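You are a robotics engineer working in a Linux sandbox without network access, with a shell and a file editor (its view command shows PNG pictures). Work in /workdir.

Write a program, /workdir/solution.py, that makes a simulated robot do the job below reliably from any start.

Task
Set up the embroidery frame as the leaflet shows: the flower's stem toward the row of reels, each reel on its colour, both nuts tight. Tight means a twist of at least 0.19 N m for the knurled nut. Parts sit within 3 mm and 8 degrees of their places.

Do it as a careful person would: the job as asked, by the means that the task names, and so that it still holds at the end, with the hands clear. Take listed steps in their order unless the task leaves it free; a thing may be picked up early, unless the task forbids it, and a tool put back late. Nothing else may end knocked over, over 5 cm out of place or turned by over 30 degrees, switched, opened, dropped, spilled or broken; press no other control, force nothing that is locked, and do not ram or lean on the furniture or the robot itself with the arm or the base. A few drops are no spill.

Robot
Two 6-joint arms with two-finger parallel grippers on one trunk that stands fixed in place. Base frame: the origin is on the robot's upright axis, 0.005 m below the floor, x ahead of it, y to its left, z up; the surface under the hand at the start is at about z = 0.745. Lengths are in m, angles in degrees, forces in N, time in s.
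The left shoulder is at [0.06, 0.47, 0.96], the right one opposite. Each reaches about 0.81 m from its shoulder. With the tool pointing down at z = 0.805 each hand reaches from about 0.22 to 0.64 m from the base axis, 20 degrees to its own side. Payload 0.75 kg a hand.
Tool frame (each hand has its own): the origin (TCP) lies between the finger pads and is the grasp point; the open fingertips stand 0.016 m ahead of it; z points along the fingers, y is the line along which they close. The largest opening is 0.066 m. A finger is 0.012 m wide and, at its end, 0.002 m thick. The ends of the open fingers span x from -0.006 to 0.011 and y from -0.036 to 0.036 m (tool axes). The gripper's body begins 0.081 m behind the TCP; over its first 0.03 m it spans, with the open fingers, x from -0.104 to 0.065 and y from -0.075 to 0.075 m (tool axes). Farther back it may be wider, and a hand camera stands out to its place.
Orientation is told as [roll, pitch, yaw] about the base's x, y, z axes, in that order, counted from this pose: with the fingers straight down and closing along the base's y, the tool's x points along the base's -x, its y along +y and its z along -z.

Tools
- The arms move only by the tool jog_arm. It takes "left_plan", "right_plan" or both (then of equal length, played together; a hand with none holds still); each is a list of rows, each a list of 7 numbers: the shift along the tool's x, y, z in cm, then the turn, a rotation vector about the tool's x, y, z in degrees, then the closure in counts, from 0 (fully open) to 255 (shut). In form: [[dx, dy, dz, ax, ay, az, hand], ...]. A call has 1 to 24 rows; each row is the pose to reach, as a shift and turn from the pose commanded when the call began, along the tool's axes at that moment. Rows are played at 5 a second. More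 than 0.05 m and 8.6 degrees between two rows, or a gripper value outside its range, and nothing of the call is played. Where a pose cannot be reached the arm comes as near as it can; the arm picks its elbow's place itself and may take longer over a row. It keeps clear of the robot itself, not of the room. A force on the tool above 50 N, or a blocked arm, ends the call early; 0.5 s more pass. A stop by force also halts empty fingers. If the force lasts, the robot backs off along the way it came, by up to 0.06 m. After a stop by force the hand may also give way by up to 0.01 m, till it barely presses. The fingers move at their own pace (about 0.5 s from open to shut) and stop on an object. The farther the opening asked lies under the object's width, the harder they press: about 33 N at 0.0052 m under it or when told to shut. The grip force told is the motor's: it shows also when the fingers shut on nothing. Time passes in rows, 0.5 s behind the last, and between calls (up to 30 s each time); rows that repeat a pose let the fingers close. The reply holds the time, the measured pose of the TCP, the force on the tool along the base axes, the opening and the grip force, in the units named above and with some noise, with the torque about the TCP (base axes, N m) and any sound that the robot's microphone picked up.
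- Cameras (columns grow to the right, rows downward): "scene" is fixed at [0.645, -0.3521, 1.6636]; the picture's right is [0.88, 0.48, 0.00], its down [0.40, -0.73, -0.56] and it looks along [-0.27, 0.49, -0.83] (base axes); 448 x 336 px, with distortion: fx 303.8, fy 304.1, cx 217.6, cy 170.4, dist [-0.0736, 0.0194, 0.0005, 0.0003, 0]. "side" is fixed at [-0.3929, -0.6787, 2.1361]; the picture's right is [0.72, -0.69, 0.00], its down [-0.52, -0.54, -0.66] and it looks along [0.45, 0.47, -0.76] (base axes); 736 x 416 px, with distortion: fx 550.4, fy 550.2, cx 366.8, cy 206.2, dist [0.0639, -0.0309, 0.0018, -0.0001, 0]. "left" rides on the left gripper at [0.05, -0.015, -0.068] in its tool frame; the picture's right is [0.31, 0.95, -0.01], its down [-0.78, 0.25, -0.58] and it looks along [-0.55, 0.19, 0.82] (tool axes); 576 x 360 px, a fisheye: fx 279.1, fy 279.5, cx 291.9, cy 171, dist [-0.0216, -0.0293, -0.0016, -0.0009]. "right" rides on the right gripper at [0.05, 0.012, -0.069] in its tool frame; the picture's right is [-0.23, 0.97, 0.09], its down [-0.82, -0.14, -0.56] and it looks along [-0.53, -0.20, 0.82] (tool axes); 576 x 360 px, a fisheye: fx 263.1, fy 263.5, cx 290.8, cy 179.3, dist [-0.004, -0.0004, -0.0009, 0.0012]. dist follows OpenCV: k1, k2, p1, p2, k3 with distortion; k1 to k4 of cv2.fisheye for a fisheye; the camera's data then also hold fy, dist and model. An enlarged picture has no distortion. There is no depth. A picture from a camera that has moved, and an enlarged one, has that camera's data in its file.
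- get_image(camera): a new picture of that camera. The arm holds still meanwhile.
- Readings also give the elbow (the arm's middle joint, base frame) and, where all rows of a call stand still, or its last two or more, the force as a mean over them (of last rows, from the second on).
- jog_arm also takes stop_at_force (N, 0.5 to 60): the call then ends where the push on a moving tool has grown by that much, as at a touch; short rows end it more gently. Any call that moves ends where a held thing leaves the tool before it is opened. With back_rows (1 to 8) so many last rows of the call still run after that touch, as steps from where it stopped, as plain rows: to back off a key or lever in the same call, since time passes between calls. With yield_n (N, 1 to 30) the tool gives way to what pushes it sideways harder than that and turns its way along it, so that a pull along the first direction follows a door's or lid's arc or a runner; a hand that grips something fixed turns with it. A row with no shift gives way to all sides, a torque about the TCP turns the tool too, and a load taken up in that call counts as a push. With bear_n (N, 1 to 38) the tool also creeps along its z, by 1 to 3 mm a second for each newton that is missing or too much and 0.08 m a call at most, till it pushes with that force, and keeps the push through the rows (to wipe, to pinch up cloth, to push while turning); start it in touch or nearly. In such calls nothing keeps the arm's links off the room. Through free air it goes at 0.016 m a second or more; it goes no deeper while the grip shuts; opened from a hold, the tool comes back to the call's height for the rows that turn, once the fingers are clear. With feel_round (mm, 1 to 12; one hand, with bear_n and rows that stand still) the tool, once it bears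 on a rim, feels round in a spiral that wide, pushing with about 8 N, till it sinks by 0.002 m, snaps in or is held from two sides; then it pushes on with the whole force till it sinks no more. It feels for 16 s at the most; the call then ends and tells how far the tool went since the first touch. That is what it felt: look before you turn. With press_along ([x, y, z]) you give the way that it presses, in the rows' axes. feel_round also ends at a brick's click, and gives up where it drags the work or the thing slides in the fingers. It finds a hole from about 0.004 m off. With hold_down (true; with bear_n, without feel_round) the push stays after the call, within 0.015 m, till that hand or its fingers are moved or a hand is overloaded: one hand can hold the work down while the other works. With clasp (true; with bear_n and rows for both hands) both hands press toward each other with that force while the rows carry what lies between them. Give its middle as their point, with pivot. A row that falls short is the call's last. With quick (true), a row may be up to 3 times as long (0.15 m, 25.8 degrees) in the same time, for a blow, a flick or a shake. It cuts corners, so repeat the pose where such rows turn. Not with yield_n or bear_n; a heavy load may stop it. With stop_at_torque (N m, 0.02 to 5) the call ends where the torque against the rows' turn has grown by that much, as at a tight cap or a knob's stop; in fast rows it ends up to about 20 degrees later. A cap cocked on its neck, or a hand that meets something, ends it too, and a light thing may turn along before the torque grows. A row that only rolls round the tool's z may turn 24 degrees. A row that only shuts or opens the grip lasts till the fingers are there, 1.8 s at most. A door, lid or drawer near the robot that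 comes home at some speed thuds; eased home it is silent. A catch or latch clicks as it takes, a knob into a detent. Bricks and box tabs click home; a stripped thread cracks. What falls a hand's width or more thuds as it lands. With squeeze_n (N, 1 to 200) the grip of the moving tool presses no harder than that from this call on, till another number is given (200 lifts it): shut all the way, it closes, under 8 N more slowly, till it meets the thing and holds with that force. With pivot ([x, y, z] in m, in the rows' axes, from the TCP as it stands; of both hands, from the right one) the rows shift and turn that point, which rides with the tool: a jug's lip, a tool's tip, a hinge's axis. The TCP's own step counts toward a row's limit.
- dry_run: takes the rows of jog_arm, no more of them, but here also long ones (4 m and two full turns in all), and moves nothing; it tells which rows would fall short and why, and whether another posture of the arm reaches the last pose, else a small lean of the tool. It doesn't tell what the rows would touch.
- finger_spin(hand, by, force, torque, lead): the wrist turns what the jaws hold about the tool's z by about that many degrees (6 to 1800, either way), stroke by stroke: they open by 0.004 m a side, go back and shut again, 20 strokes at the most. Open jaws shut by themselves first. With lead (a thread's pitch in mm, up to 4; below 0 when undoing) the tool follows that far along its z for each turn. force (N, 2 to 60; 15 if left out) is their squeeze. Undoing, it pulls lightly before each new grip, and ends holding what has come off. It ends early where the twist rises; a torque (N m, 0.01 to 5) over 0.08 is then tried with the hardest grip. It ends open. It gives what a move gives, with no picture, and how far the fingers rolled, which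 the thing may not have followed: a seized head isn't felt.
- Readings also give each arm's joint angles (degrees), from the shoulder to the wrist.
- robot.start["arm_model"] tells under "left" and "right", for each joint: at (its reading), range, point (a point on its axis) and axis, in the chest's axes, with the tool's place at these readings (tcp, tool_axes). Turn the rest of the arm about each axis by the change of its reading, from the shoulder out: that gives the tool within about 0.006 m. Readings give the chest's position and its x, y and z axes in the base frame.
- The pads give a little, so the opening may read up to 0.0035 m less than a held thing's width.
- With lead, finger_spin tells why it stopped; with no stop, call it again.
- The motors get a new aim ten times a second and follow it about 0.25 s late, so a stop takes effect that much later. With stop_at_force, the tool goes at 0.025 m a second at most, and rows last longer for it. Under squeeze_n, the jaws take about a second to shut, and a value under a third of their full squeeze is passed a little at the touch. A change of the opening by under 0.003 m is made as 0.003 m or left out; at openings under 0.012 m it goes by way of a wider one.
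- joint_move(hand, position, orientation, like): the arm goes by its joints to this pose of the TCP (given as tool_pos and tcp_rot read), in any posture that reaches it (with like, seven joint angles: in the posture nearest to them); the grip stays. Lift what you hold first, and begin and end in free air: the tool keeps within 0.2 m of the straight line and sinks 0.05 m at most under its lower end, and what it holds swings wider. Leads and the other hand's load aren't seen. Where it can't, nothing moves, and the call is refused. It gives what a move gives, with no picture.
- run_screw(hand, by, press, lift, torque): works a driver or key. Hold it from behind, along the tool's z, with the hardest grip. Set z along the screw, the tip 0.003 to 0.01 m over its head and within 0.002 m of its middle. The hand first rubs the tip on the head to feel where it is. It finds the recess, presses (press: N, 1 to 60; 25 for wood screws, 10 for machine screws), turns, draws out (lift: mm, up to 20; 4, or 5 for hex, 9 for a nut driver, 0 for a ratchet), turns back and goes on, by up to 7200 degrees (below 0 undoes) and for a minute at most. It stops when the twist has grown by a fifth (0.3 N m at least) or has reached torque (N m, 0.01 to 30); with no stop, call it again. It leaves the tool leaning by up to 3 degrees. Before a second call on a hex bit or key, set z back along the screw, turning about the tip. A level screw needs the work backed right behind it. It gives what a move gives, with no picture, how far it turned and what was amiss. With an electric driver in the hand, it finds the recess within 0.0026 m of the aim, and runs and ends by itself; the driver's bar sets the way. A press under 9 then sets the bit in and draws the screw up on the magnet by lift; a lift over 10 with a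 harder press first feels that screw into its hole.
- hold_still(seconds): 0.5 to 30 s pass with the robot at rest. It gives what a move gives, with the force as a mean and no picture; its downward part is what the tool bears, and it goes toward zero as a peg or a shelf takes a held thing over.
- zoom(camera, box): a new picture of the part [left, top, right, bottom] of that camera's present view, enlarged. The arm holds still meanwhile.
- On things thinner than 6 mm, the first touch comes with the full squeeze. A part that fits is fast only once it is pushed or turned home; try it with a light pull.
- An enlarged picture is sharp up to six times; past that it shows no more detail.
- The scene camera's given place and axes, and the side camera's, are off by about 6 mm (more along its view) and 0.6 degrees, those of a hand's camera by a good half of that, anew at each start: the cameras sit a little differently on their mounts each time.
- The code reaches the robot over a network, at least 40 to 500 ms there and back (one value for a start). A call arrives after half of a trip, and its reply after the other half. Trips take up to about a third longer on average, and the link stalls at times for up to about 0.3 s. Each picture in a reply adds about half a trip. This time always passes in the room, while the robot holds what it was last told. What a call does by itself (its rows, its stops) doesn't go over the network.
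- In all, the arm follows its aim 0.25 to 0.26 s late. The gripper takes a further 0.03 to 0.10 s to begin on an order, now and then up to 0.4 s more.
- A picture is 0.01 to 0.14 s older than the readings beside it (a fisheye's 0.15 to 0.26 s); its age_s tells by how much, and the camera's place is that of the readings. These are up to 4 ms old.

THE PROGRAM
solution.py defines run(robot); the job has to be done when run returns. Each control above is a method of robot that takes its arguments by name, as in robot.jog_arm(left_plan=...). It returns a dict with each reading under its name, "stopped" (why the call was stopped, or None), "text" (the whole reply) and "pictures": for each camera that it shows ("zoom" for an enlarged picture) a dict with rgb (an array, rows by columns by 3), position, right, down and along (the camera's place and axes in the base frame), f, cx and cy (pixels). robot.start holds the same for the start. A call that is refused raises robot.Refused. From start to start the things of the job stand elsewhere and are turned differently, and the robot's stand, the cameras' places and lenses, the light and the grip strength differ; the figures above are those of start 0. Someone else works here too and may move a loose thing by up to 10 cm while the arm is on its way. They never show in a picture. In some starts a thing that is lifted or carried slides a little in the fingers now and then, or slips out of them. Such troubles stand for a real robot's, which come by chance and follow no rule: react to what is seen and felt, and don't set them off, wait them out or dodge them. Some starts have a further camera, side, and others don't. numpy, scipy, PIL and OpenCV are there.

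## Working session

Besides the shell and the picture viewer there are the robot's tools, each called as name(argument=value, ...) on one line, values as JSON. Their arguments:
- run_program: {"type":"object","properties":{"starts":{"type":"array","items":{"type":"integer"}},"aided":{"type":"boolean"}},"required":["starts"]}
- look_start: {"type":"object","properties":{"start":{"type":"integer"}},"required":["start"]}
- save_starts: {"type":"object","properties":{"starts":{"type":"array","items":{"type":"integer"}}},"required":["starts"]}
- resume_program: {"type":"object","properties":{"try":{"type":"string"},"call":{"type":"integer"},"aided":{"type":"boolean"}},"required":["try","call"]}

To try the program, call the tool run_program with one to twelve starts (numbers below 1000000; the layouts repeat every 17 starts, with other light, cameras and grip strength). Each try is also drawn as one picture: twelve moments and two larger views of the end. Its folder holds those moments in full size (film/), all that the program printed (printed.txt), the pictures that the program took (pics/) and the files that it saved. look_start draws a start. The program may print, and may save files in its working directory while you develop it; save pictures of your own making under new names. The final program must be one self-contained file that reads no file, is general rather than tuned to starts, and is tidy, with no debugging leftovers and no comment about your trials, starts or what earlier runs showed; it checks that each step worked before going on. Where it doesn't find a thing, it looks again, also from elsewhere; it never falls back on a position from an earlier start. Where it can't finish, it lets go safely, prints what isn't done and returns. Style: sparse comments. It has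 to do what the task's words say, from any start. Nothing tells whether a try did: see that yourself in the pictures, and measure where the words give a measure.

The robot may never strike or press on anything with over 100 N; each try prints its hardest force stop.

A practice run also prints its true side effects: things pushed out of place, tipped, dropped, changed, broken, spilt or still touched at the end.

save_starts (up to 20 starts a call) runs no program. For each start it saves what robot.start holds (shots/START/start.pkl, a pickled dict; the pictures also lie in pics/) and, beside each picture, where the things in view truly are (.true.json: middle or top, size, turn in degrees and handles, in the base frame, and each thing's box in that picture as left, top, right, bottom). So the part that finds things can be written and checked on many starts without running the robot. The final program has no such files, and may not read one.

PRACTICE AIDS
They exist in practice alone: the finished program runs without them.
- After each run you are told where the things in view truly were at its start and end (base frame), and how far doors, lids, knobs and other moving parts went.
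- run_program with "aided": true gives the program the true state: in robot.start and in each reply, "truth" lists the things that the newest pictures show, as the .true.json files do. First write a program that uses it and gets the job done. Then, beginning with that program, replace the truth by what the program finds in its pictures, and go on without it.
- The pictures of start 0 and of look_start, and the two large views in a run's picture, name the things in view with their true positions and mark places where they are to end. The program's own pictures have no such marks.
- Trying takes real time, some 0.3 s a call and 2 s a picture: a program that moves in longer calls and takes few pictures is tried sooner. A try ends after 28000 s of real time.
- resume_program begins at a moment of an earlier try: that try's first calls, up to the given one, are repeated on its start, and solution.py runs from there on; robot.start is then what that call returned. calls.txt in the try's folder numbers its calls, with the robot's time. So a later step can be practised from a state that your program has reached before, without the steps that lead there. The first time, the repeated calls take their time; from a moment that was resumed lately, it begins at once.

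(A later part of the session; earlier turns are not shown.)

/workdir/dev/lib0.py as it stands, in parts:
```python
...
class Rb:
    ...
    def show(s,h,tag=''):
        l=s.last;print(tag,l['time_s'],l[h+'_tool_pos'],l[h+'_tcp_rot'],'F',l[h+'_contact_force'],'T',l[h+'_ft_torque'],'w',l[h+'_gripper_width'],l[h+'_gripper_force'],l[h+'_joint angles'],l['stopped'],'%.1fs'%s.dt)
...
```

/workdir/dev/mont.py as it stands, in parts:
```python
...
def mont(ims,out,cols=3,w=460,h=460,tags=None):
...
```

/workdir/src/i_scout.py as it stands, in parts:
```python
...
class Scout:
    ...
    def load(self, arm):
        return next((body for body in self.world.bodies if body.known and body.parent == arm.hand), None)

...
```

```bash
cd /workdir && cp solution.py /tmp/solution_036.py; ls runs/036_start300 runs/036_start300/pics | grep png | tr '\n' ' '; echo; sed -n 1,5p runs/036_start300/calls.txt | cut -c1-200; cat dev/hy.py dev/mont.py; cat runs/036_start300/pics/$(ls runs/036_start300/pics | grep json | tail -1)
```

```text
film.png 000_left.png 000_right.png 000_scene.png 000_side.png 008_zoom.png 009_zoom.png 012_left.png 015_left.png 018_left.png 021_left.png 024_left.png 025_zoom.png 031_right.png 034_right.png 037_right.png 039_right.png 042_right.png 043_zoom.png 047_right.png 054_right.png 058_right.png 061_right.png 062_zoom.png 065_right.png 070_right.png 076_right.png 082_right.png 086_right.png 088_right.png 089_zoom.png 091_right.png 096_right.png 102_right.png 110_right.png 114_right.png 116_right.png 117_zoom.png 120_right.png 125_right.png 130_right.png 136_right.png 141_right.png 143_right.png 144_zoom.png 148_right.png 152_right.png 158_right.png 164_right.png 166_right.png 169_right.png 177_right.png 180_right.png 182_right.png 183_zoom.png 185_zoom.png 189_right.png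 190_right.png 191_zoom.png 192_zoom.png 196_right.png 201_right.png 206_right.png 214_right.png 217_right.png 220_right.png 221_zoom.png 222_zoom.png 229_right.png 230_right.png 231_zoom.png 232_zoom.png 241_right.png 242_zoom.png 243_zoom.png 245_right.png 249_right.png 255_right.png 261_right.png 265_right.png 267_right.png 268_zoom.png 269_zoom.png 272_right.png 273_right.png 274_zoom.png 281_right.png 282_zoom.png 287_right.png 291_right.png 298_right.png 302_right.png 304_right.png 305_zoom.png 306_zoom.png 310_right.png 314_right.png 320_right.png 331_right.png 333_right.png 336_right.png 338_right.png 343_left.png 345_left.png 350_right.png 352_right.png 354_right.png 356_right.png 358_right.png 361_right.png 365_left.png 367_left.png 369_left.png 374_right.png 376_right.png 378_right.png 380_right.png 386_left.png 392_left.png 395_left.png 397_left.png 398_zoom.png 399_zoom.png 409_left.png 410_zoom.png 412_left.png 413_zoom.png 415_left.png 416_zoom.png 426_left.png 427_left.png 428_zoom.png 433_left.png 437_left.png 444_right.png 449_right.png 454_right.png 456_right.png 457_zoom.png 462_right.png 466_right.png 469_right.png 472_right.png 478_right.png 484_right.png 489_right.png 496_right.png 501_right.png 506_right.png 512_right.png 517_right.png 522_right.png 528_right.png 533_right.png 538_right.png 544_right.png 550_right.png 559_right.png 564_right.png 575_right.png 585_right.png 592_right.png 600_right.png 608_right.png 612_right.png 619_right.png 622_right.png 624_right.png 625_zoom.png 632_right.png 636_right.png 640_right.png 643_right.png 652_right.png 659_right.png 667_right.png 674_right.png 684_right.png 694_right.png 702_right.png 708_right.png 715_left.png 
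1 0.9 s joint_move
2 1.9 s joint_move
3 7.5 s jog_arm
4 9.9 s jog_arm
5 15.2 s jog_arm
# the hoop's true turn against the base after it is placed
import pickle,glob,sys,re,numpy as np
for f in sorted(glob.glob('/workdir/runs/%s*/log.pkl'%sys.argv[1])):
    L=pickle.load(open(f,'rb'));marks=[(int(a),b) for a,b in re.findall(r'\[(\d+) \d+s\] === MARK advance (\w+)',open(f.replace('log.pkl','dbg.txt')).read())]
    if not any(b=='ring' for a,b in marks): continue
    n0=min(a for a,b in marks if b=='ring');last=None;out=[];by=None
    for i,(n,k,r) in enumerate(L):
        T={t['name']:t for t in r.get('truth',[])}
        if 'hoop frame base' in T: by=T['hoop frame base']['yaw']
        if i>=n0 and 'hooped flower embroidery' in T:
            d=(T['hooped flower embroidery']['yaw']-by+180)%360-180
            if last is None or abs(d-last)>=2: out.append(f"{i}{[b for a,b in marks if a<=i][-1][0]}:{d:.0f}");last=d
    print(f.split('/')[-2],*out)
import sys,pickle,cv2,numpy as np
def mont(ims,out,cols=3,w=460,h=460,tags=None):
    o=[]
    for n,i in enumerate(ims):
        s=min(w/i.shape[1],h/i.shape[0]); j=cv2.resize(i,None,fx=s,fy=s,interpolation=cv2.INTER_AREA if s<1 else cv2.INTER_CUBIC)[:h,:w]
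        c=np.zeros((h,w,3),np.uint8);c[:j.shape[0],:j.shape[1]]=j
        if tags: cv2.putText(c,str(tags[n]),(3,14),0,.5,(255,255,0),1)
        o.append(c)
    while len(o)%cols:o.append(o[0]*0)
    cv2.imwrite(out,np.vstack([np.hstack(o[i:i+cols]) for i in range(0,len(o),cols)])[...,::-1])
if __name__=='__main__':
    L=pickle.load(open(sys.argv[1]+'/log.pkl','rb'))
    ix=[int(i) for i in sys.argv[3:]]
    mont([list(L[i][2]['pictures'].values())[0]['rgb'] for i in ix],sys.argv[2],tags=ix)
{"position": [0.2548, 0.0418, 1.0603], "right": [0.7476, 0.662, -0.0522], "down": [0.4155, -0.405, 0.8144], "along": [0.5181, -0.6306, -0.5779], "f": 275.1, "cx": 305.3, "cy": 175.2, "fy": 275.5, "dist": [-0.0273, -0.0132, -0.0011, -0.0006], "model": "fisheye", "age_s": 0.159}
```

View /workdir/runs/036_start300/film.png

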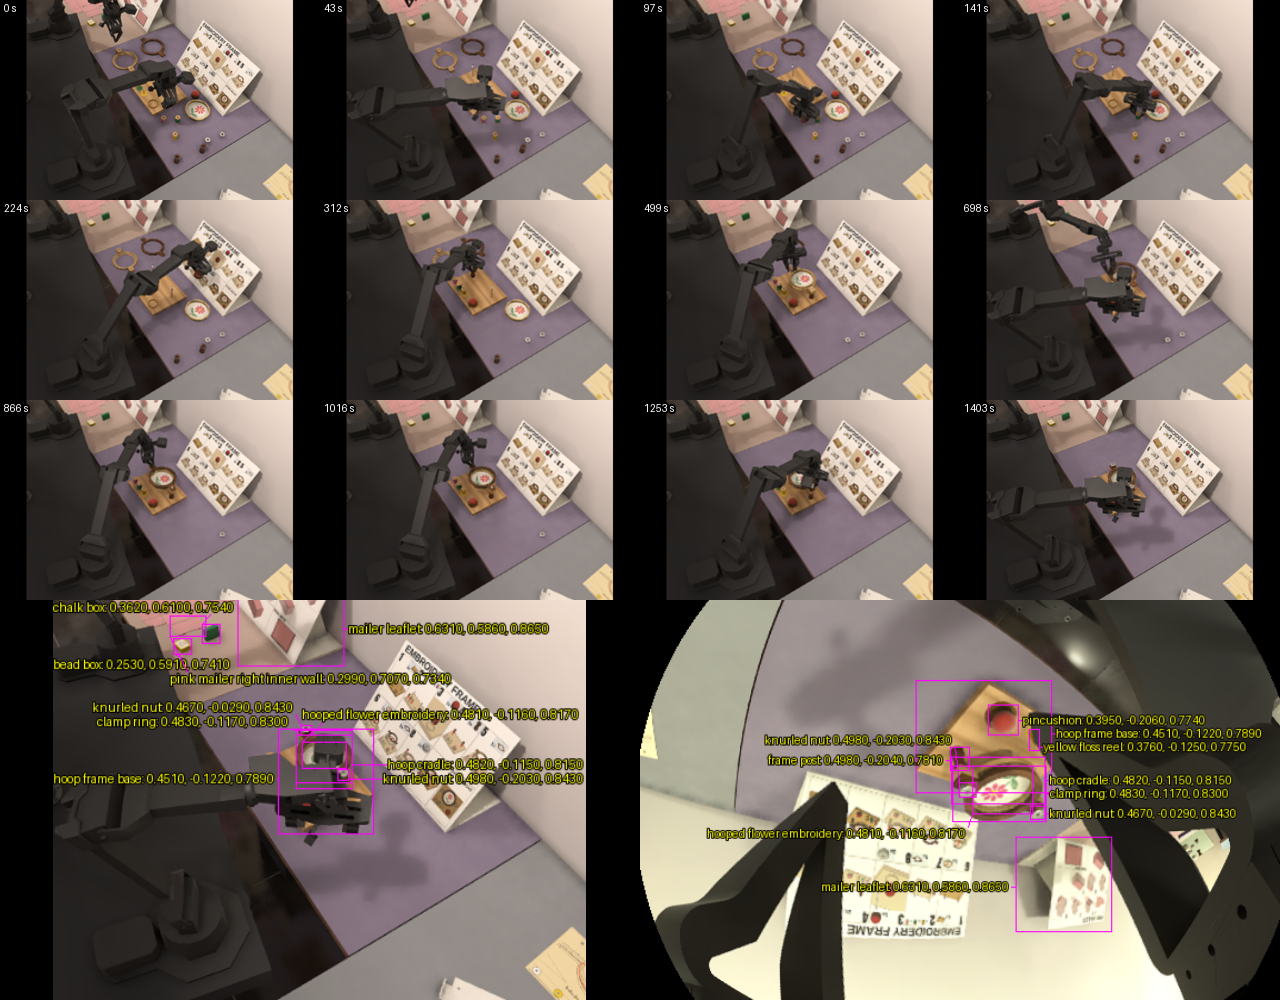

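```bash
cd /workdir && cat > dev/pv.py <<'E'
# usage: pv.py RUN idx...  montage of a try's own pictures
import sys,glob,cv2;sys.path.insert(0,'/workdir/dev')
from mont import mont
run=sys.argv[1];ims=[];tags=[]
for a in sys.argv[2:]:
    f=glob.glob(f'/workdir/runs/{run}/pics/{int(a):03d}_*.png')[0];im=cv2.imread(f)[...,::-1]
    ims.append(im if 'zoom' in f else im[20:320,90:490]);tags.append(f.split('/')[-1])
c=3 if len(ims)<=9 else 4
mont(ims,'/workdir/pics/show.png',c,1560//c,1170//c,tags)
E
python dev/pv.py 036_start300 310 314 386 412 433 437 456 478 512 550 608 612 643 684 708 715; for r in 021 027 034 035; do python dev/hy.py $r; done
```

```text
021_start102 328r:1
021_start103 366r:0
021_start104 296r:1 377n:-1
021_start106 341r:1
021_start108 342r:1
021_start110 332r:1
021_start111 278r:0
021_start112 307r:-1
021_start114 385r:0
021_start118 306r:1
027_start105 314r:0
027_start107 370r:0 566n:3
027_start109 318r:0
027_start113 291r:0
027_start115 351r:1
027_start116 314r:-1
027_start117 273r:0 479n:-3 492n:-6
027_start119 329r:0
027_start120 358r:-1
027_start121 324r:0
027_start125 319r:0
027_start131 359r:0
034_start200 368r:0
034_start203 304r:0
034_start216 384r:0
034_start221 321r:0
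034_start222 344r:-1
034_start223 295r:0
034_start224 321r:0
034_start225 292r:1
034_start226 374r:0
034_start227 382r:-1
034_start228 317r:-1
034_start229 298r:1
035_start227 337r:0
035_start230 291r:0
035_start231 301r:0
035_start232 276r:-1 433n:-3
035_start233 382r:0
035_start234 338r:1
035_start235 322r:-1 357r:-4
035_start236 281r:1
035_start237 309r:0
035_start239 369r:0
035_start243 359r:0
```

View /workdir/pics/show.png

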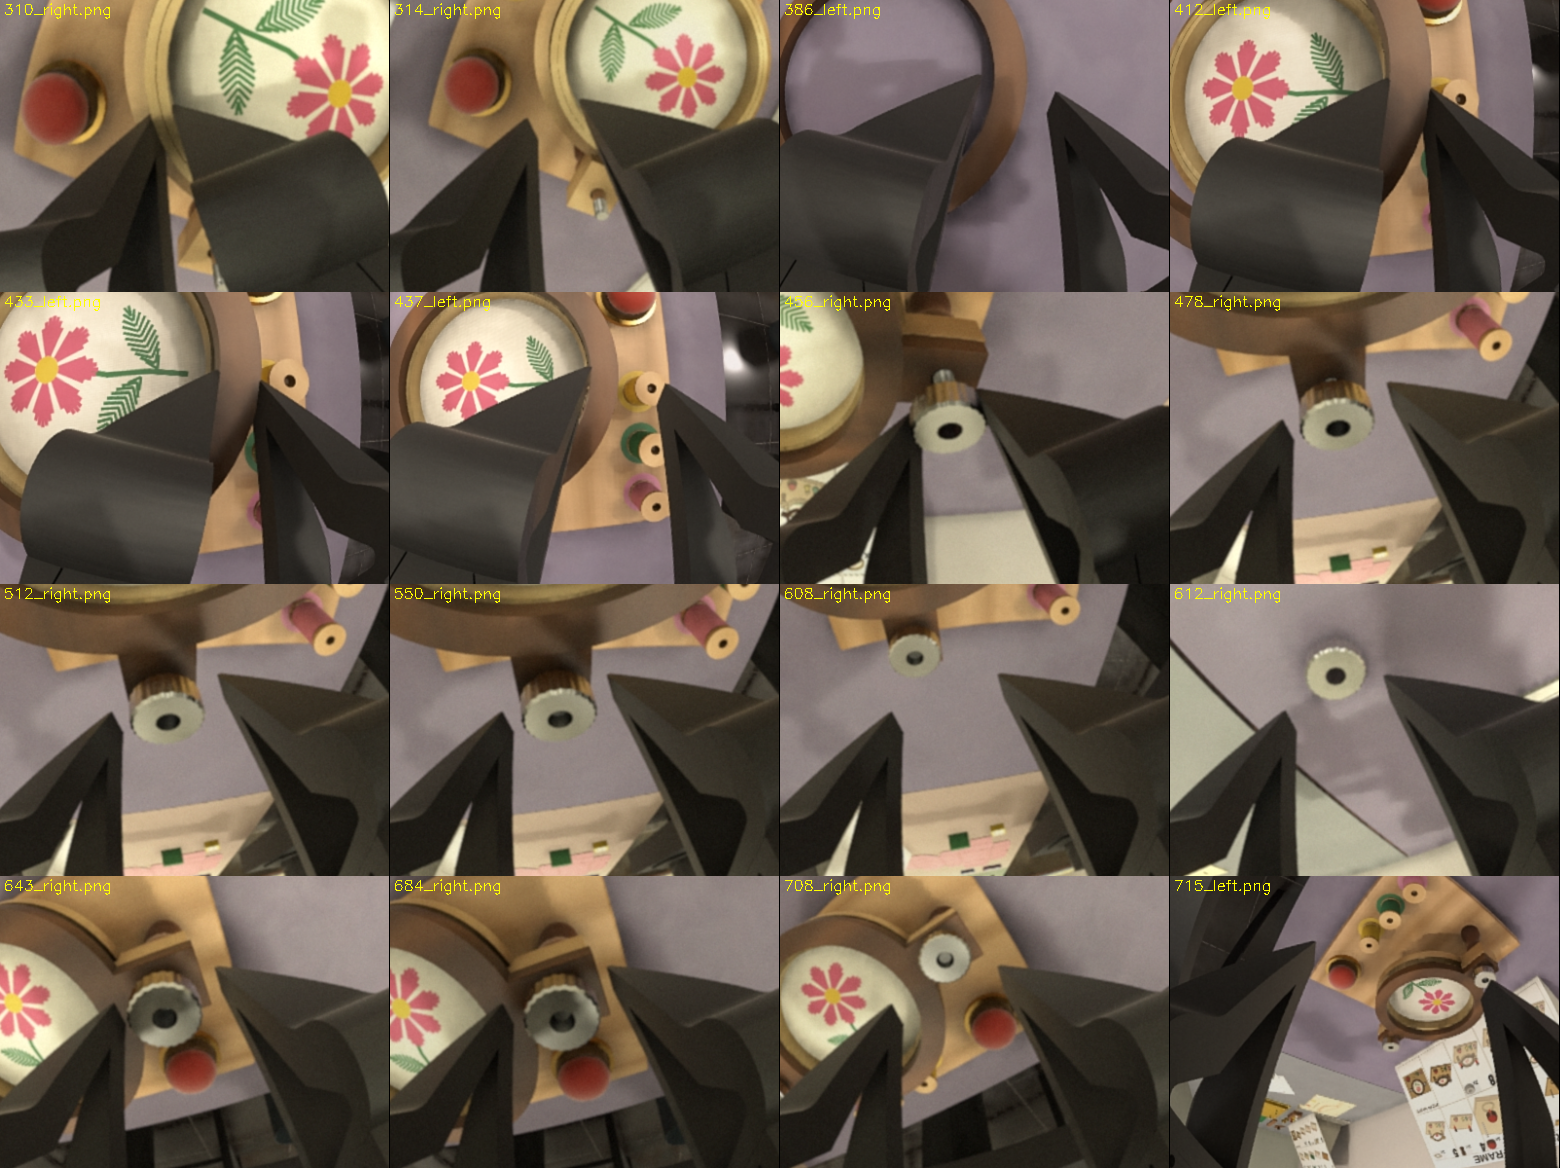

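```bash
cd /workdir && cat > dev/hy2.py <<'E'
import pickle,sys,numpy as np
run=sys.argv[1];a,b=int(sys.argv[2]),int(sys.argv[3])
L=pickle.load(open(f'/workdir/runs/{run}/log.pkl','rb'))
for i,(n,k,r) in enumerate(L):
    if a<=i<=b and r.get('pictures'):
        T={t['name']:t for t in r.get('truth',[])}
        f=lambda t:t and (t['centre'],t['yaw'],t['tilt'])
        print(i,*[f(T.get(n)) for n in('hoop frame base','hooped flower embroidery','clamp ring','hoop cradle')],[(t['centre'][2],t['yaw']) for t in r.get('truth',[]) if t['name']=='knurled nut' and t['centre'][2]>.8])
E
python dev/hy2.py 027_start117 400 520; awk -F'[][ ]' '$2>=440 && $2<=500' runs/027_start117/dbg.txt | grep -v "nudge\|grip\|see" | cut -c1-170
```

```text
409 ([0.415, 0.02, 0.79], 104.0, 0) ([0.383, 0.011, 0.82], 104.0, 0) ([0.383, 0.012, 0.833], -76.0, 0) ([0.383, 0.011, 0.818], -76.0, 0) [(0.846, -16.0)]
414 ([0.415, 0.02, 0.79], 104.0, 0) ([0.384, 0.011, 0.82], 104.0, 0) ([0.383, 0.012, 0.833], -76.0, 0) ([0.383, 0.011, 0.818], -76.0, 0) [(0.846, -19.0)]
420 ([0.415, 0.02, 0.79], 104.0, 0) ([0.384, 0.011, 0.82], 104.0, 0) ([0.383, 0.012, 0.833], -76.0, 0) ([0.383, 0.011, 0.818], -76.0, 0) [(0.846, -19.0)]
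425 ([0.415, 0.019, 0.79], 104.0, 0) ([0.384, 0.011, 0.82], 104.0, 0) ([0.383, 0.011, 0.833], -76.0, 0) ([0.383, 0.01, 0.818], -76.0, 0) [(0.846, -20.0)]
431 ([0.415, 0.019, 0.79], 104.0, 0) ([0.384, 0.011, 0.82], 104.0, 0) ([0.383, 0.011, 0.833], -76.0, 0) ([0.383, 0.01, 0.818], -76.0, 0) [(0.846, -20.0)]
437 ([0.415, 0.019, 0.79], 104.0, 0) ([0.384, 0.011, 0.82], 104.0, 0) ([0.383, 0.011, 0.833], -76.0, 0) ([0.383, 0.01, 0.818], -76.0, 0) [(0.846, -20.0)]
442 ([0.415, 0.019, 0.79], 104.0, 0) ([0.384, 0.011, 0.82], 104.0, 0) ([0.383, 0.011, 0.833], -76.0, 0) ([0.383, 0.01, 0.818], -76.0, 0) [(0.846, -20.0)]
447 ([0.415, 0.019, 0.79], 104.0, 0) ([0.384, 0.011, 0.82], 104.0, 0) ([0.383, 0.011, 0.833], -76.0, 0) ([0.383, 0.01, 0.818], -76.0, 0) [(0.846, -20.0)]
451 ([0.415, 0.019, 0.79], 104.0, 0) ([0.384, 0.011, 0.82], 104.0, 0) ([0.383, 0.011, 0.833], -76.0, 0) ([0.383, 0.01, 0.818], -76.0, 0) [(0.846, -20.0), (0.877, 55.0)]
453 ([0.415, 0.019, 0.79], 104.0, 0) ([0.384, 0.011, 0.82], 104.0, 0) ([0.383, 0.011, 0.833], -76.0, 0) ([0.383, 0.01, 0.818], -76.0, 0) [(0.846, -20.0), (0.862, 56.0)]
454 ([0.415, 0.019, 0.79], 104.0, 0) ([0.384, 0.011, 0.82], 104.0, 0) ([0.383, 0.011, 0.833], -76.0, 0) ([0.383, 0.01, 0.818], -76.0, 0) [(0.846, -20.0), (0.862, 56.0)]
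457 ([0.415, 0.019, 0.79], 105.0, 0) ([0.384, 0.01, 0.82], 104.0, 0) ([0.383, 0.011, 0.833], -75.0, 0) ([0.383, 0.01, 0.818], -76.0, 0) [(0.846, -20.0), (0.855, 56.0)]
461 ([0.415, 0.019, 0.79], 105.0, 0) ([0.384, 0.01, 0.82], 104.0, 0) ([0.383, 0.011, 0.833], -75.0, 0) ([0.383, 0.01, 0.818], -76.0, 0) [(0.846, -20.0), (0.855, 18.0)]
467 ([0.415, 0.019, 0.79], 105.0, 0) ([0.384, 0.01, 0.82], 104.0, 0) ([0.383, 0.011, 0.833], -75.0, 0) ([0.383, 0.01, 0.818], -76.0, 0) [(0.846, -20.0), (0.855, 18.0)]
470 ([0.415, 0.019, 0.79], 105.0, 0) ([0.384, 0.01, 0.82], 104.0, 0) ([0.383, 0.011, 0.833], -75.0, 0) ([0.383, 0.01, 0.818], -76.0, 0) [(0.846, -20.0), (0.855, 18.0)]
477 ([0.415, 0.019, 0.79], 105.0, 0) ([0.384, 0.01, 0.82], 104.0, 0) ([0.383, 0.011, 0.833], -75.0, 0) ([0.383, 0.01, 0.818], -75.0, 0) [(0.846, -20.0), (0.854, 55.0)]
484 ([0.415, 0.019, 0.79], 105.0, 0) ([0.382, 0.01, 0.82], 102.0, 0) ([0.383, 0.011, 0.833], -75.0, 0) ([0.383, 0.01, 0.818], -75.0, 0) [(0.846, -20.0), (0.853, 94.0)]
491 ([0.414, 0.019, 0.79], 105.0, 0) ([0.382, 0.01, 0.82], 102.0, 0) ([0.383, 0.011, 0.833], -75.0, 0) ([0.383, 0.01, 0.818], -75.0, 0) [(0.846, -20.0), (0.852, 134.0)]
498 ([0.414, 0.019, 0.79], 105.0, 0) ([0.384, 0.01, 0.82], 99.0, 0) ([0.383, 0.011, 0.833], -75.0, 0) ([0.383, 0.01, 0.818], -75.0, 0) [(0.846, -20.0), (0.851, 171.0)]
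507 ([0.414, 0.019, 0.79], 105.0, 0) ([0.384, 0.01, 0.82], 99.0, 0) ([0.382, 0.011, 0.833], -75.0, 0) ([0.382, 0.01, 0.818], -75.0, 0) [(0.846, -19.0), (0.849, -152.0)]
514 ([0.414, 0.019, 0.79], 105.0, 0) ([0.384, 0.01, 0.82], 99.0, 0) ([0.382, 0.011, 0.833], -75.0, 0) ([0.382, 0.01, 0.818], -75.0, 0) [(0.846, -19.0), (0.848, -110.0)]
[440 857s]     moved right 56 miss [ 0.1 -1.5 -0.2 -0.2  0.  -0.3] F [2.4, 1.1, 4.7]
[443 859s]     moved right 2 miss [-0.9 -0.4 -0.7 -0.2  0.   0. ] F [-9.7, -3.8, 4.6]
[444 861s]     moved right 3 miss [-0.5 -0.4 -0.7 -0.1  0.4  0.1] F [-9.0, -3.7, 4.9]
[446 864s]     moved right 6 miss [-0.8  0.4 -0.6  0.   0.   0.2] F [10.8, 4.1, -8.4]
[448 867s]     moved right 7 miss [-1.2  0.7 -1.4  0.   0.3  0.3] F [0.6, -0.7, -6.2]
[450 873s]     moved right 24 miss [ 1.6 -0.7 -0.4  0.1  0.  -0.5] F [2.8, 4.7, 4.5]
[451 873s] enter
[452 875s]     moved right 3 miss [-0.6 -0.   0.1 -0.  -0.2 -0.1] F [2.0, 4.1, 4.3]
[455 876s]     moved right 1 miss [-0.2 -0.5 -0.7 -0.2  0.1 -0.1] F [-3.9, -6.2, -2.9]
[456 878s]     moved right 5 miss [ 0.5  0.9  5.   0.3 -0.4  0.1] F [1.0, 1.9, 4.9]
[457 878s] thrust nut 0.4 [0. 0.] True [-0.2 -0.1 -1.4]
[457 878s] entered
[458 881s]     moved right 5 miss [-0.6  0.4  2.7 -0.2 -0.  -0.1] F [-9.9, -25.8, 1.1]
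[458 881s] turn 37 0.13 stop False w 0.0255 Tz 0.13 before ((0.855, 56.0, 0), ([0.415, 0.019], 105.0))
[460 884s]     moved right 8 miss [-0.5 -0.5 -1.3 -0.5  0.   0.2] F [5.7, 14.2, -3.0]
[461 884s] placed nut err [-0.7 -0.2  0.7] tilt 0.5/0 [-0.3  0.3  1.4 -0.4 -0.3  0. ]
[461 884s] seat error [-0.5 -0.1  9.6  0.1 -0.5 -0. ] False
[461 884s] === MARK advance nut
[461 884s] stroke left tilt 0 43
[463 893s]     moved right 29 miss [ 0.7 -0.1  0.8 -0.2  0.1  0.1] F [9.8, -0.4, 4.6]
[465 900s]     moved left 21 miss [ 0.2 -1.5 -1.4 -0.3  0.3  0. ] F [1.9, -0.6, 5.3]
[468 903s]     moved left 5 miss [-0.7 -1.5 -1.  -0.   0.4 -0.2] F [2.1, -1.5, 5.5]
[469 908s]     moved left 22 miss [-0.8 -0.8 -1.1 -0.1  0.3 -0.2] F [1.6, -1.3, 3.8]
[473 921s]     moved left 43 miss [ 0.4 -0.9  2.5 -0.4  0.1  0.3] F [-6.4, 7.4, 6.0]
[473 921s] turn 322 0.13 stop False w 0.0255 Tz 0.12 before ((0.855, 18.0, 0), ([0.415, 0.019], 105.0))
[476 933s]     moved left 44 miss [ 0.2 -0.  -0.2 -0.1  0.3 -0.2] F [0.8, -0.1, 4.2]
[480 945s]     moved left 43 miss [ 0.5 -1.1  2.6 -0.4  0.2  0.2] F [-2.6, 2.8, 7.5]
[480 945s] turn 322 0.13 stop False w 0.0255 Tz 0.1 before ((0.854, 55.0, 0), ([0.415, 0.019], 105.0))
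[483 956s]     moved left 44 miss [-0.2 -0.4 -0.8 -0.1  0.3 -0. ] F [1.8, -1.8, 3.8]
[487 968s]     moved left 43 miss [ 0.5 -0.9  2.9 -0.4 -0.   0.2] F [-6.9, 8.9, 6.2]
[487 968s] turn 322 0.13 stop False w 0.025 Tz 0.11 before ((0.853, 94.0, 0), ([0.415, 0.019], 105.0))
[490 980s]     moved left 44 miss [-0.2  0.1 -1.1  0.1  0.2 -0.1] F [-1.7, 2.6, 2.3]
[494 992s]     moved left 43 miss [ 0.3 -1.3  2.7 -0.4  0.1  0.2] F [-3.2, 5.1, 5.5]
[494 992s] turn 322 0.13 stop False w 0.0252 Tz 0.06 before ((0.852, 134.0, 0), ([0.414, 0.019], 105.0))
[497 1004s]     moved left 44 miss [ 0.  -0.6 -0.3 -0.1  0.2 -0. ] F [2.5, -1.7, 4.2]
[499 1005s]     moved left 1 miss [-0.9 -0.6  0.2 -0.2  0.3 -0.1] F [-6.1, 6.2, 1.7]
[500 1006s]     moved left 1 miss [-1.  -0.3  0.2 -0.1  0.3  0.1] F [-4.6, 6.7, -2.3]
```

```bash
cd /workdir && python dev/hy2.py 035_start235 330 365; awk -F'[][ ]' '$2>=335 && $2<=365' runs/035_start235/dbg.txt | grep -v "nudge\|grip\|see" | cut -c1-170; python dev/hy2.py 035_start232 380 450;  awk -F'[][ ]' '$2>=395 && $2<=440' runs/035_start232/dbg.txt | grep  "turn\|MARK\|stroke" | cut -c1-170
```

```text
333 ([0.405, 0.167, 0.805], -89.0, 0) ([0.437, 0.166, 0.835], -90.0, 0) ([0.579, 0.435, 0.78], 39.0, 0) ([0.439, 0.166, 0.833], -89.0, 0) []
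338 ([0.405, 0.167, 0.805], -89.0, 0) ([0.437, 0.166, 0.835], -90.0, 0) ([0.438, 0.168, 0.888], -89.0, 0) ([0.439, 0.166, 0.833], -89.0, 0) []
340 ([0.405, 0.167, 0.805], -89.0, 0) ([0.437, 0.166, 0.835], -90.0, 0) ([0.438, 0.166, 0.876], -90.0, 1) ([0.439, 0.166, 0.833], -89.0, 0) []
341 ([0.405, 0.167, 0.805], -89.0, 0) ([0.437, 0.166, 0.835], -90.0, 0) ([0.438, 0.166, 0.876], -90.0, 1) ([0.439, 0.166, 0.833], -89.0, 0) []
346 ([0.405, 0.167, 0.805], -89.0, 0) ([0.437, 0.166, 0.835], -90.0, 0) ([0.438, 0.167, 0.869], -90.0, 1) ([0.439, 0.166, 0.833], -89.0, 0) []
347 ([0.405, 0.167, 0.805], -89.0, 0) ([0.437, 0.166, 0.835], -90.0, 0) ([0.438, 0.167, 0.869], -90.0, 1) ([0.439, 0.166, 0.833], -89.0, 0) []
349 ([0.405, 0.167, 0.805], -89.0, 0) ([0.437, 0.166, 0.835], -90.0, 0) ([0.439, 0.168, 0.863], -89.0, 1) ([0.439, 0.166, 0.833], -89.0, 0) []
350 ([0.405, 0.167, 0.805], -89.0, 0) ([0.437, 0.166, 0.835], -90.0, 0) ([0.439, 0.168, 0.863], -89.0, 1) ([0.439, 0.166, 0.833], -89.0, 0) []
351 ([0.405, 0.167, 0.805], -89.0, 0) ([0.437, 0.166, 0.835], -90.0, 0) ([0.439, 0.168, 0.863], -89.0, 1) ([0.439, 0.166, 0.833], -89.0, 0) []
357 ([0.405, 0.167, 0.805], -89.0, 0) ([0.44, 0.166, 0.835], -93.0, 0) ([0.438, 0.167, 0.854], -89.0, 2) ([0.439, 0.166, 0.833], -90.0, 0) []
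358 ([0.405, 0.167, 0.805], -89.0, 0) ([0.44, 0.166, 0.835], -93.0, 0) ([0.438, 0.167, 0.854], -89.0, 2) ([0.439, 0.166, 0.833], -90.0, 0) []
360 ([0.405, 0.167, 0.805], -89.0, 0) ([0.441, 0.168, 0.835], -93.0, 0) ([0.439, 0.166, 0.852], -90.0, 1) ([0.44, 0.168, 0.833], -90.0, 0) []
364 ([0.405, 0.167, 0.805], -89.0, 0) ([0.441, 0.168, 0.835], -93.0, 0) ([0.44, 0.166, 0.849], -89.0, 0) ([0.44, 0.168, 0.833], -90.0, 0) []
[337 787s]     moved left 37 miss [-0.9  1.3 -1.9  0.3  0.1  0.4] F [3.2, -2.0, 3.1]
[338 787s] enter
[339 790s]     moved left 3 miss [-0.5 -0.1 -0.5 -0.   0.2  0.1] F [2.9, -0.8, 4.0]
[342 794s]     moved left 1 miss [-0.8  0.9  0.4  0.2  0.2 -0.2] F [0.3, -0.8, 0.1]
[343 795s]     moved left 1 miss [-0.4  0.1  0.1  0.   0.1 -0.1] F [5.8, -3.7, 0.1]
[344 796s]     moved left 1 miss [ 0.2 -0.1 -0.1 -0.  -0.  -0.2] F [9.6, -6.2, 1.5]
[345 799s]     moved left 5 miss [ 0.7  0.2  4.7 -0.3 -0.5  0. ] F [-3.7, 3.6, 3.9]
[347 799s] thrust ring 0.4 [0. 0.] False [-0.6 -0.3  0. ] [-0.3 -0.1 -2.5]
[348 806s]     moved left 18 miss [ 0.1  0.8 -0.1 -0.1 -0.2  0.1] F [-0.8, 0.8, 3.3]
[349 806s] coax ring True [ 0.   1.1 -6. ] [-0.8  0.5 -9. ]
[352 810s]     moved left 1 miss [-0.4  1.2 -0.4  0.1  0.1  0.1] F [-12.7, 9.0, -2.0]
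[353 812s]     moved left 1 miss [-0.5 -0.6 -1.1  0.1  0.1  0. ] F [8.0, -3.6, -3.3]
[354 813s]     moved left 1 miss [-0.1 -0.3 -0.5 -0.1  0.   0. ] F [3.2, -0.8, -5.0]
[355 814s]     moved left 1 miss [-0.   0.1 -0.1  0.   0.  -0. ] F [10.3, -6.8, -3.0]
[356 817s]     moved left 5 miss [ 1.2  0.1  3.6 -0.1 -0.5  0. ] F [-11.3, 8.6, 3.1]
[358 817s] thrust ring 0.28 [0. 0.] False [-0.8  0.4 -8. ] [-0.7  0.2 -0.1]
[359 824s]     moved left 18 miss [ 0.7 -0.4  2.6 -0.3 -0.2  0. ] F [15.2, -10.0, 0.3]
[360 824s] coax ring True [ 0.3 -0.1 -9.3] [ 0.9  0.2 -4.1]
[360 824s] entered
[361 827s]     moved left 2 miss [ 0.6 -0.6  2.  -0.  -0.2 -0.1] F [14.0, -9.3, -1.8]
[363 832s]     moved left 8 miss [-1.1  0.6  0.3 -0.1 -0.2  0. ] F [0.5, -0.4, -6.8]
[364 832s] placed ring err [-0.3  0.9 -0.4] tilt 0.0/0 yaw -89.3/-89.0 [ 0.5  0.6 -0.2 -0.   0.  -0.1]
[364 832s] seat error [ 0.6 -0.5 -0.2  0.   0.   0. ] True
[364 832s] === MARK advance nut
[364 832s] carry nut right cost 0.1 tilt -0 False [0.3, -0.01, 0.746] tips 0 0 w 0.027
[365 841s]     moved left 18 miss [-0.4 -0.3  1.3 -0.2 -0.1 -0.1] F [9.5, 0.7, 4.3]
384 ([0.453, -0.12, 0.789], -78.0, 0) ([0.485, -0.113, 0.817], -79.0, 0) ([0.484, -0.113, 0.831], 102.0, 0) ([0.484, -0.114, 0.816], -78.0, 0) [(0.847, 176.0)]
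389 ([0.452, -0.12, 0.789], -78.0, 0) ([0.485, -0.113, 0.817], -79.0, 0) ([0.484, -0.113, 0.831], 102.0, 0) ([0.484, -0.114, 0.816], -78.0, 0) [(0.847, 33.0)]
394 ([0.452, -0.12, 0.789], -78.0, 0) ([0.484, -0.113, 0.817], -79.0, 0) ([0.484, -0.113, 0.831], 102.0, 0) ([0.483, -0.114, 0.816], -78.0, 0) [(0.846, -109.0)]
403 ([0.452, -0.12, 0.789], -78.0, 0) ([0.484, -0.113, 0.817], -79.0, 0) ([0.483, -0.113, 0.831], 102.0, 0) ([0.483, -0.113, 0.816], -79.0, 0) [(0.846, 109.0)]
410 ([0.452, -0.12, 0.789], -78.0, 0) ([0.484, -0.113, 0.817], -79.0, 0) ([0.483, -0.113, 0.831], 102.0, 0) ([0.483, -0.113, 0.816], -79.0, 0) [(0.846, 109.0)]
417 ([0.451, -0.12, 0.789], -78.0, 0) ([0.483, -0.113, 0.817], -79.0, 0) ([0.483, -0.113, 0.831], 102.0, 0) ([0.482, -0.114, 0.816], -78.0, 0) [(0.845, -35.0)]
424 ([0.451, -0.119, 0.789], -78.0, 0) ([0.483, -0.113, 0.817], -79.0, 0) ([0.483, -0.113, 0.831], 102.0, 0) ([0.482, -0.113, 0.816], -78.0, 0) [(0.845, -177.0)]
430 ([0.451, -0.12, 0.789], -78.0, 0) ([0.483, -0.113, 0.817], -79.0, 0) ([0.482, -0.113, 0.831], 102.0, 0) ([0.482, -0.114, 0.816], -78.0, 0) [(0.844, 41.0)]
437 ([0.451, -0.12, 0.789], -78.0, 0) ([0.481, -0.113, 0.817], -81.0, 0) ([0.482, -0.113, 0.831], 102.0, 0) ([0.482, -0.113, 0.816], -78.0, 0) [(0.844, -100.0)]
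442 ([0.451, -0.119, 0.789], -78.0, 0) ([0.482, -0.113, 0.817], -81.0, 0) ([0.483, -0.112, 0.831], 102.0, 0) ([0.483, -0.112, 0.816], -79.0, 0) [(0.843, 117.0)]
447 ([0.451, -0.119, 0.789], -78.0, 0) ([0.481, -0.113, 0.817], -81.0, 0) ([0.483, -0.112, 0.831], 102.0, 0) ([0.482, -0.112, 0.816], -78.0, 0) [(0.843, -25.0)]
[400 732s] turn 142 0.13 stop False w 0.0241 Tz 0.12 before ((0.846, -109.0, 0), ([0.452, -0.12], -78.0))
[414 756s] turn 142 0.13 stop False w 0.0241 Tz 0.09 before ((0.846, 109.0, 0), ([0.452, -0.12], -78.0))
[421 772s] turn 142 0.13 stop False w 0.0245 Tz 0.1 before ((0.845, -35.0, 0), ([0.451, -0.12], -78.0))
[427 787s] turn 142 0.13 stop False w 0.0245 Tz 0.09 before ((0.845, -177.0, 0), ([0.451, -0.119], -78.0))
[434 803s] turn 142 0.13 stop False w 0.0241 Tz 0.17 before ((0.844, 41.0, 0), ([0.451, -0.12], -78.0))
[439 818s] turn 142 0.13 stop False w 0.0241 Tz 0.14 before ((0.844, -100.0, 0), ([0.451, -0.12], -78.0))
```

```bash
cd /workdir && cat src/g_arm.py; sed -n 474,500p runs/027_start117/calls.txt; cat dev/build.sh
```

```text
# ---------------------------------------------------------------- moving the arms

OPEN = .066


class Trouble(Exception):
    """A step did not work."""


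def tool_pose(position, yaw, tilt=0.):
    """The tool pointing down, tilted toward the direction yaw, in which its camera looks."""
    return pose(position, rot_z(yaw) @ rot_y(-tilt) @ DOWN)


def beside_shoulder(hand, inward, distance, height, tilt=0., look=None):
    side = -np.sign(SHOULDER[hand][1]) * DEG
    place = SHOULDER[hand] + rot_z(side * inward)[0] * [distance, -distance, 0]
    return tool_pose([*place[:2], height], side * (inward if look is None else look), tilt * DEG)


def jacobian(hand, q, point):
    points, axes, _ = chain(hand, q)
    return np.c_[np.cross(axes, point - np.array(points)), axes].T


def gap(A, B):
    """The shift and turn, in base axes, from pose A to pose B."""
    return np.r_[B[:3, 3] - A[:3, 3], rotvec(B[:3, :3] @ A[:3, :3].T)]


def between(A, B, step=.008):
    d = gap(A, B)
    n = int(max(norm(d[:3]) / step, norm(d[3:]) / (3 * DEG))) + 1
    return [pose(A[:3, 3] + d[:3] * k / n, rot(d[3:] * k / n) @ A[:3, :3]) for k in range(1, n + 1)]


def swing(hand, start, end, step=.028):
    length = norm(forward(hand, end)[:3, 3] - forward(hand, start)[:3, 3])
    n = int(1.3 * max(length / step, np.abs(end - start).max() / (6 * DEG))) + 1
    t = np.arange(1, n + 1) / n
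    return list(start + np.outer(t - .1 * np.sin(2 * np.pi * t), end - start))


class Arm:
    """Drives one arm joint by joint, allowing for each joint's sag and friction."""
    SCATTER = np.array([.07, .12, .2, .15, .22, .2]) * DEG
    JUMP = np.array([.07, .06, .26, .13, .22, .13]) * DEG

    def __init__(self, rig, hand):
        self.rig, self.world, self.hand = rig, rig.world, hand
        self.command, self.synchronous, self.bias = None, False, np.zeros(6)
        self.opening = self.gape = OPEN

    @property
    def q(self):
        return self.world.joints[self.hand]

    @property
    def tool(self):
        return self.world.pose(self.hand)

    @property
    def width(self):
        return self.world.width[self.hand]

    @property
    def pressure(self):
        return self.rig.last[self.hand + '_contact_force'][2]

    def solve(self, T):
        q = joints_for(self.hand, inverse(self.world.footing(self.hand)) @ T)
        return q - self.world.bend(self.hand, q)

    def _aim(self, q, direction):
        load = gravity(self.hand, q)
        sag = np.array([0, .14, .07, 0, .03, 0]) + load * [0, .15, .062, .65, .35, 0]
        friction = np.array([.17, .55, .4, .13, .23, .2]) + np.abs(load) * [0, .072, 0, 0, 0, 0]
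        return q + (direction * friction - sag) * DEG - self.bias

    def synchronise(self):
        """Gives the arm a known command near where it stands, which has to be in free air."""
        T = forward(self.hand, self._aim(self.q, 0))
        angles = Rotation.from_matrix(T[:3, :3] @ DOWN).as_euler('xyz', degrees=True)
        try:
            self.rig.call('joint_move', hand=self.hand, position=T[:3, 3].tolist(), orientation=angles.tolist())
        except Trouble:
            T = T if self.command is None else self.command
        self.command, self.synchronous = T, True

    def send(self, poses, **options):
        """Plays commanded poses; tells why they were stopped, if they were."""
        rows, last = [], self.command
        for T in poses:
            d = gap(last, T)
            rows += between(last, T, .04) if norm(d[:3]) > .048 or norm(d[3:]) > 8.4 * DEG else [T]
            last = T
        closure = float(np.clip(255 * (1 - self.opening / OPEN), 0, 255))
        for k in range(0, len(rows), 24):
            steps = [inverse(self.command) @ T for T in rows[k:k + 24]]
            plan = [[*(T[:3, 3] * 100).tolist(), *(rotvec(T[:3, :3]) / DEG).tolist(), closure] for T in steps]
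            reply = self.rig.call('jog_arm', **{self.hand + '_plan': plan}, **options)
            self.command = rows[k:k + 24][-1]
            if reply['stopped'] or 'out of reach' in reply['text']:
                self.command, self.synchronous = forward(self.hand, self._aim(self.q, 0)), False
            if reply['stopped']:
                return reply['stopped']
        return None

    def follow(self, path, learn=True, jump=0., **options):
        last, direction, poses = self.q, np.zeros(6), []
        for q in path:
            direction = np.where(np.abs(q - last) > .01 * DEG, np.sign(q - last), direction)
            poses.append(forward(self.hand, self._aim(q, direction) - direction * jump))
            last = q
        before = self.pressure
        stopped = self.send(poses + poses[-1:], **options)
        if stopped and 'torque' not in stopped:
            raise Trouble(f'the {self.hand} arm was {stopped}')
        if self.pressure > max(before, 18 if learn else 28):
            raise Trouble(f'the {self.hand} hand presses on something')
        if learn and self.synchronous and self.pressure < 9:
            miss = (self.q - last) * np.abs(direction)
            self.bias += .15 * miss + .7 * (miss - np.clip(miss, -2.5 * self.SCATTER, 2.5 * self.SCATTER))
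            self.bias = np.clip(self.bias, -4 * DEG, 4 * DEG)
        return stopped

    def along(self, poses, **options):
        return self.follow(np.array([self.solve(T) for T in poses]) + self.q - self.solve(self.tool), **options)

    def line(self, target, step=.008, **options):
        self.along(between(self.tool, target, step), **options)

    def grip(self, opening):
        self.opening, self.gape = opening, opening or self.gape
        self.send([self.command] * 2)

    def nudge(self, error, point, weights, fixed=()):
        """Takes out an error of the pose about a point, with as few joints as are worth moving."""
        J, wish = weights @ jacobian(self.hand, self.q, point), weights @ error
        noise = (J ** 2).sum(0) * self.SCATTER ** 2
        best = (np.inf, None)
        free = [j for j in range(6) if j not in fixed]
        for used in itertools.chain.from_iterable(itertools.combinations(free, n + 1) for n in range(len(free))):
            used = list(used)
            step = np.zeros(6)
            damping = np.eye(len(used)) / (5 * DEG) ** 2
            step[used] = np.linalg.solve(J[:, used].T @ J[:, used] + damping, J[:, used].T @ wish)
            step = np.sign(step) * np.maximum(np.abs(step), 1.2 * self.JUMP)
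            cost = norm(wish - J @ step) ** 2 + .3 * noise[used].sum() + norm(step / (5 * DEG)) ** 2
            if cost < best[0]:
                best = cost, step
        self.follow([self.q + best[1]], jump=self.JUMP)


class Rig:
    """The robot, with every reading and picture passed on to the estimate."""

    def __init__(self, robot):
        self.robot, self.world, self.last = robot, World(), {}
        self._note(robot.start)
        self.lenses = {name: Shot(name, data) for name, data in robot.start['pictures'].items()}
        self.fixed = [name for name in ('side', 'scene') if name in self.lenses]
        for hand in HANDS:
            self.lenses[hand] = self.lenses.get(hand) or self.picture(hand)
            self.world.mount[hand] = inverse(self.world.read[hand]) @ self.lenses[hand].told
        self.arms = {hand: Arm(self, hand) for hand in HANDS}

    def _note(self, reply):
        self.last.update(reply)
        for hand, mirror in zip(HANDS, (-1, 1)):
            if hand + '_tool_pos' in reply:
                R = Rotation.from_euler('xyz', reply[hand + '_tcp_rot'], degrees=True).as_matrix() @ DOWN
                read = pose(reply[hand + '_tool_pos'], R)
                q = np.delete(reply[hand + '_joint angles'], 2) * DEG * [mirror, 1, 1, mirror, 1, mirror]
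                # The tool's reading is finer than those of the joints.
                weights = np.repeat([1 / (.05 * MM), 1 / (.03 * DEG)], 3)
                J = weights[:, None] * jacobian(hand, q, read[:3, 3])
                miss = weights * gap(forward(hand, q), read)
                q += np.linalg.solve(J.T @ J + np.eye(6) / (.06 * DEG) ** 2, J.T @ miss)
                self.world.moved(hand, read, q, reply[hand + '_gripper_width'])

    def call(self, name, **arguments):
        try:
            reply = getattr(self.robot, name)(**arguments)
        except self.robot.Refused as refusal:
            raise Trouble(f'{name} was refused ({refusal})') from refusal
        self._note(reply)
        return reply

    def picture(self, camera):
        return Shot(camera, self.call('get_image', camera=camera)['pictures'][camera])

    def close_up(self, camera, point, radius):
        """An enlarged picture of what lies within a radius of a point."""
        lens = self.lenses[camera]
        P = apply(inverse(self.world.eye(lens)), point)
        half = np.clip(radius * lens.focal[0] / norm(P), 30, lens.size[1] / 2)
        middle = np.clip(lens.project(P), half, lens.size - half)
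        corners = np.r_[middle - half, middle + half].astype(int).tolist()
        return Shot(camera, self.call('zoom', camera=camera, box=corners)['pictures']['zoom'])


474 922.6 s jog_arm
475 928.0 s jog_arm
476 932.9 s jog_arm
477 933.0 s get_image
478 934.4 s jog_arm
479 940.3 s jog_arm
480 944.9 s jog_arm
481 946.1 s jog_arm
482 951.6 s jog_arm
483 956.4 s jog_arm
484 956.5 s get_image
485 958.0 s jog_arm
486 963.4 s jog_arm
487 968.1 s jog_arm
488 969.3 s jog_arm
489 974.7 s jog_arm
490 979.6 s jog_arm
491 979.7 s get_image
492 981.1 s jog_arm
493 987.4 s jog_arm
494 992.0 s jog_arm
495 993.2 s jog_arm
496 998.7 s jog_arm
497 1003.5 s jog_arm
498 1003.6 s get_image
499 1004.9 s jog_arm
500 1005.9 s jog_arm
#!/bin/bash
# usage: build.sh [extra files appended before the hooks]
cd /workdir; cat src/*.py "$@" dev/hooks.py > solution.py; python3 -m py_compile solution.py
```

```bash
cd /workdir && cat > dev/replay_hoop.py <<'E'
import pickle
def run(robot):
    L=pickle.load(open('/workdir/runs/027_start117/log.pkl','rb'))
    def show(i,r):
        T={t['name']:t for t in r.get('truth',[])}
        f=lambda t:t and (t['centre'],t['yaw'],t['tilt'])
        print(i,*[f(T.get(n)) for n in('hoop frame base','hooped flower embroidery')])
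    for i in range(478,499):
        n,k,r0=L[i]
        r=getattr(robot,n)(**k)
        if n=='jog_arm': r=robot.get_image(camera='scene')
        show(i,r)
E
cp dev/replay_hoop.py solution.py
```

```text
(no output)
```

resume_program(try="027_start117", call=477, aided=true)

```text
start 117: the program ran to its end; ended at 1007 s after 39 calls; force stops 0; side effects: the hand isn't clear of hf nut1; picture: runs/037_start117/film.png
truly, at the start (base frame, m): hoop frame base middle [0.415, 0.02, 0.79], turned 104.0 degrees; frame post middle [0.379, -0.378, 0.757], turned 65.0 degrees; frame post middle [0.322, -0.167, 0.757], turned -49.0 degrees; hoop cradle middle [0.266, 0.283, 0.742], turned -77.0 degrees; hooped flower embroidery middle [0.562, -0.222, 0.74], turned -37.0 degrees; clamp ring middle [0.514, 0.276, 0.736], turned 17.0 degrees; yellow floss reel middle [0.449, -0.377, 0.751], turned 85.0 degrees; pink floss reel middle [0.363, -0.246, 0.751], turned -118.0 degrees; green floss reel middle [0.421, -0.322, 0.751], turned -36.0 degrees; pincushion middle [0.542, 0.162, 0.75], turned 21.0 degrees; knurled nut middle [0.383, -0.16, 0.739], turned -107.0 degrees; knurled nut middle [0.528, -0.344, 0.739], turned -34.0 degrees; embroidery frame leaflet middle [0.717, -0.017, 0.864], turned -78.0 degrees
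truly, at the end (base frame, m): hoop frame base middle [0.414, 0.019, 0.79], turned 105.0 degrees; frame post middle [0.359, 0.101, 0.782], turned -176.0 degrees; frame post middle [0.406, -0.079, 0.782], turned -64.0 degrees; hoop cradle middle [0.383, 0.01, 0.818], turned -75.0 degrees; hooped flower embroidery middle [0.383, 0.01, 0.82], turned 103.0 degrees; clamp ring middle [0.383, 0.011, 0.833], turned -75.0 degrees; yellow floss reel middle [0.516, -0.06, 0.776], turned 175.0 degrees; pink floss reel middle [0.504, -0.015, 0.776], turned -144.0 degrees; green floss reel middle [0.492, 0.029, 0.776], turned 78.0 degrees; pincushion middle [0.467, 0.112, 0.775], turned 21.0 degrees; knurled nut middle [0.406, -0.079, 0.846], turned -19.0 degrees; knurled nut middle [0.358, 0.1, 0.851], turned 170.0 degrees; embroidery frame leaflet middle [0.717, -0.017, 0.864], turned -78.0 degrees
478 ([0.415, 0.019, 0.79], 105.0, 0) ([0.384, 0.01, 0.82], 104.0, 0)
479 ([0.415, 0.019, 0.79], 105.0, 0) ([0.383, 0.01, 0.82], 103.0, 0)
480 ([0.415, 0.019, 0.79], 105.0, 0) ([0.383, 0.01, 0.82], 103.0, 0)
481 ([0.415, 0.019, 0.79], 105.0, 0) ([0.383, 0.01, 0.82], 103.0, 0)
482 ([0.415, 0.019, 0.79], 105.0, 0) ([0.383, 0.01, 0.82], 103.0, 0)
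483 ([0.415, 0.019, 0.79], 105.0, 0) ([0.383, 0.01, 0.82], 103.0, 0)
484 ([0.415, 0.019, 0.79], 105.0, 0) ([0.383, 0.01, 0.82], 103.0, 0)
485 ([0.415, 0.019, 0.79], 105.0, 0) ([0.383, 0.01, 0.82], 103.0, 0)
486 ([0.415, 0.019, 0.79], 105.0, 0) ([0.383, 0.01, 0.82], 103.0, 0)
487 ([0.415, 0.019, 0.79], 105.0, 0) ([0.383, 0.01, 0.82], 103.0, 0)
488 ([0.415, 0.019, 0.79], 105.0, 0) ([0.383, 0.01, 0.82], 103.0, 0)
489 ([0.415, 0.019, 0.79], 105.0, 0) ([0.383, 0.01, 0.82], 103.0, 0)
490 ([0.415, 0.019, 0.79], 105.0, 0) ([0.383, 0.01, 0.82], 103.0, 0)
491 ([0.415, 0.019, 0.79], 105.0, 0) ([0.383, 0.01, 0.82], 103.0, 0)
492 ([0.414, 0.019, 0.79], 105.0, 0) ([0.383, 0.01, 0.82], 103.0, 0)
493 ([0.414, 0.019, 0.79], 105.0, 0) ([0.383, 0.01, 0.82], 103.0, 0)
494 ([0.414, 0.019, 0.79], 105.0, 0) ([0.383, 0.01, 0.82], 103.0, 0)
495 ([0.414, 0.019, 0.79], 105.0, 0) ([0.383, 0.01, 0.82], 103.0, 0)
496 ([0.414, 0.019, 0.79], 105.0, 0) ([0.383, 0.01, 0.82], 103.0, 0)
497 ([0.414, 0.019, 0.79], 105.0, 0) ([0.383, 0.01, 0.82], 103.0, 0)
498 ([0.414, 0.019, 0.79], 105.0, 0) ([0.383, 0.01, 0.82], 103.0, 0)
```

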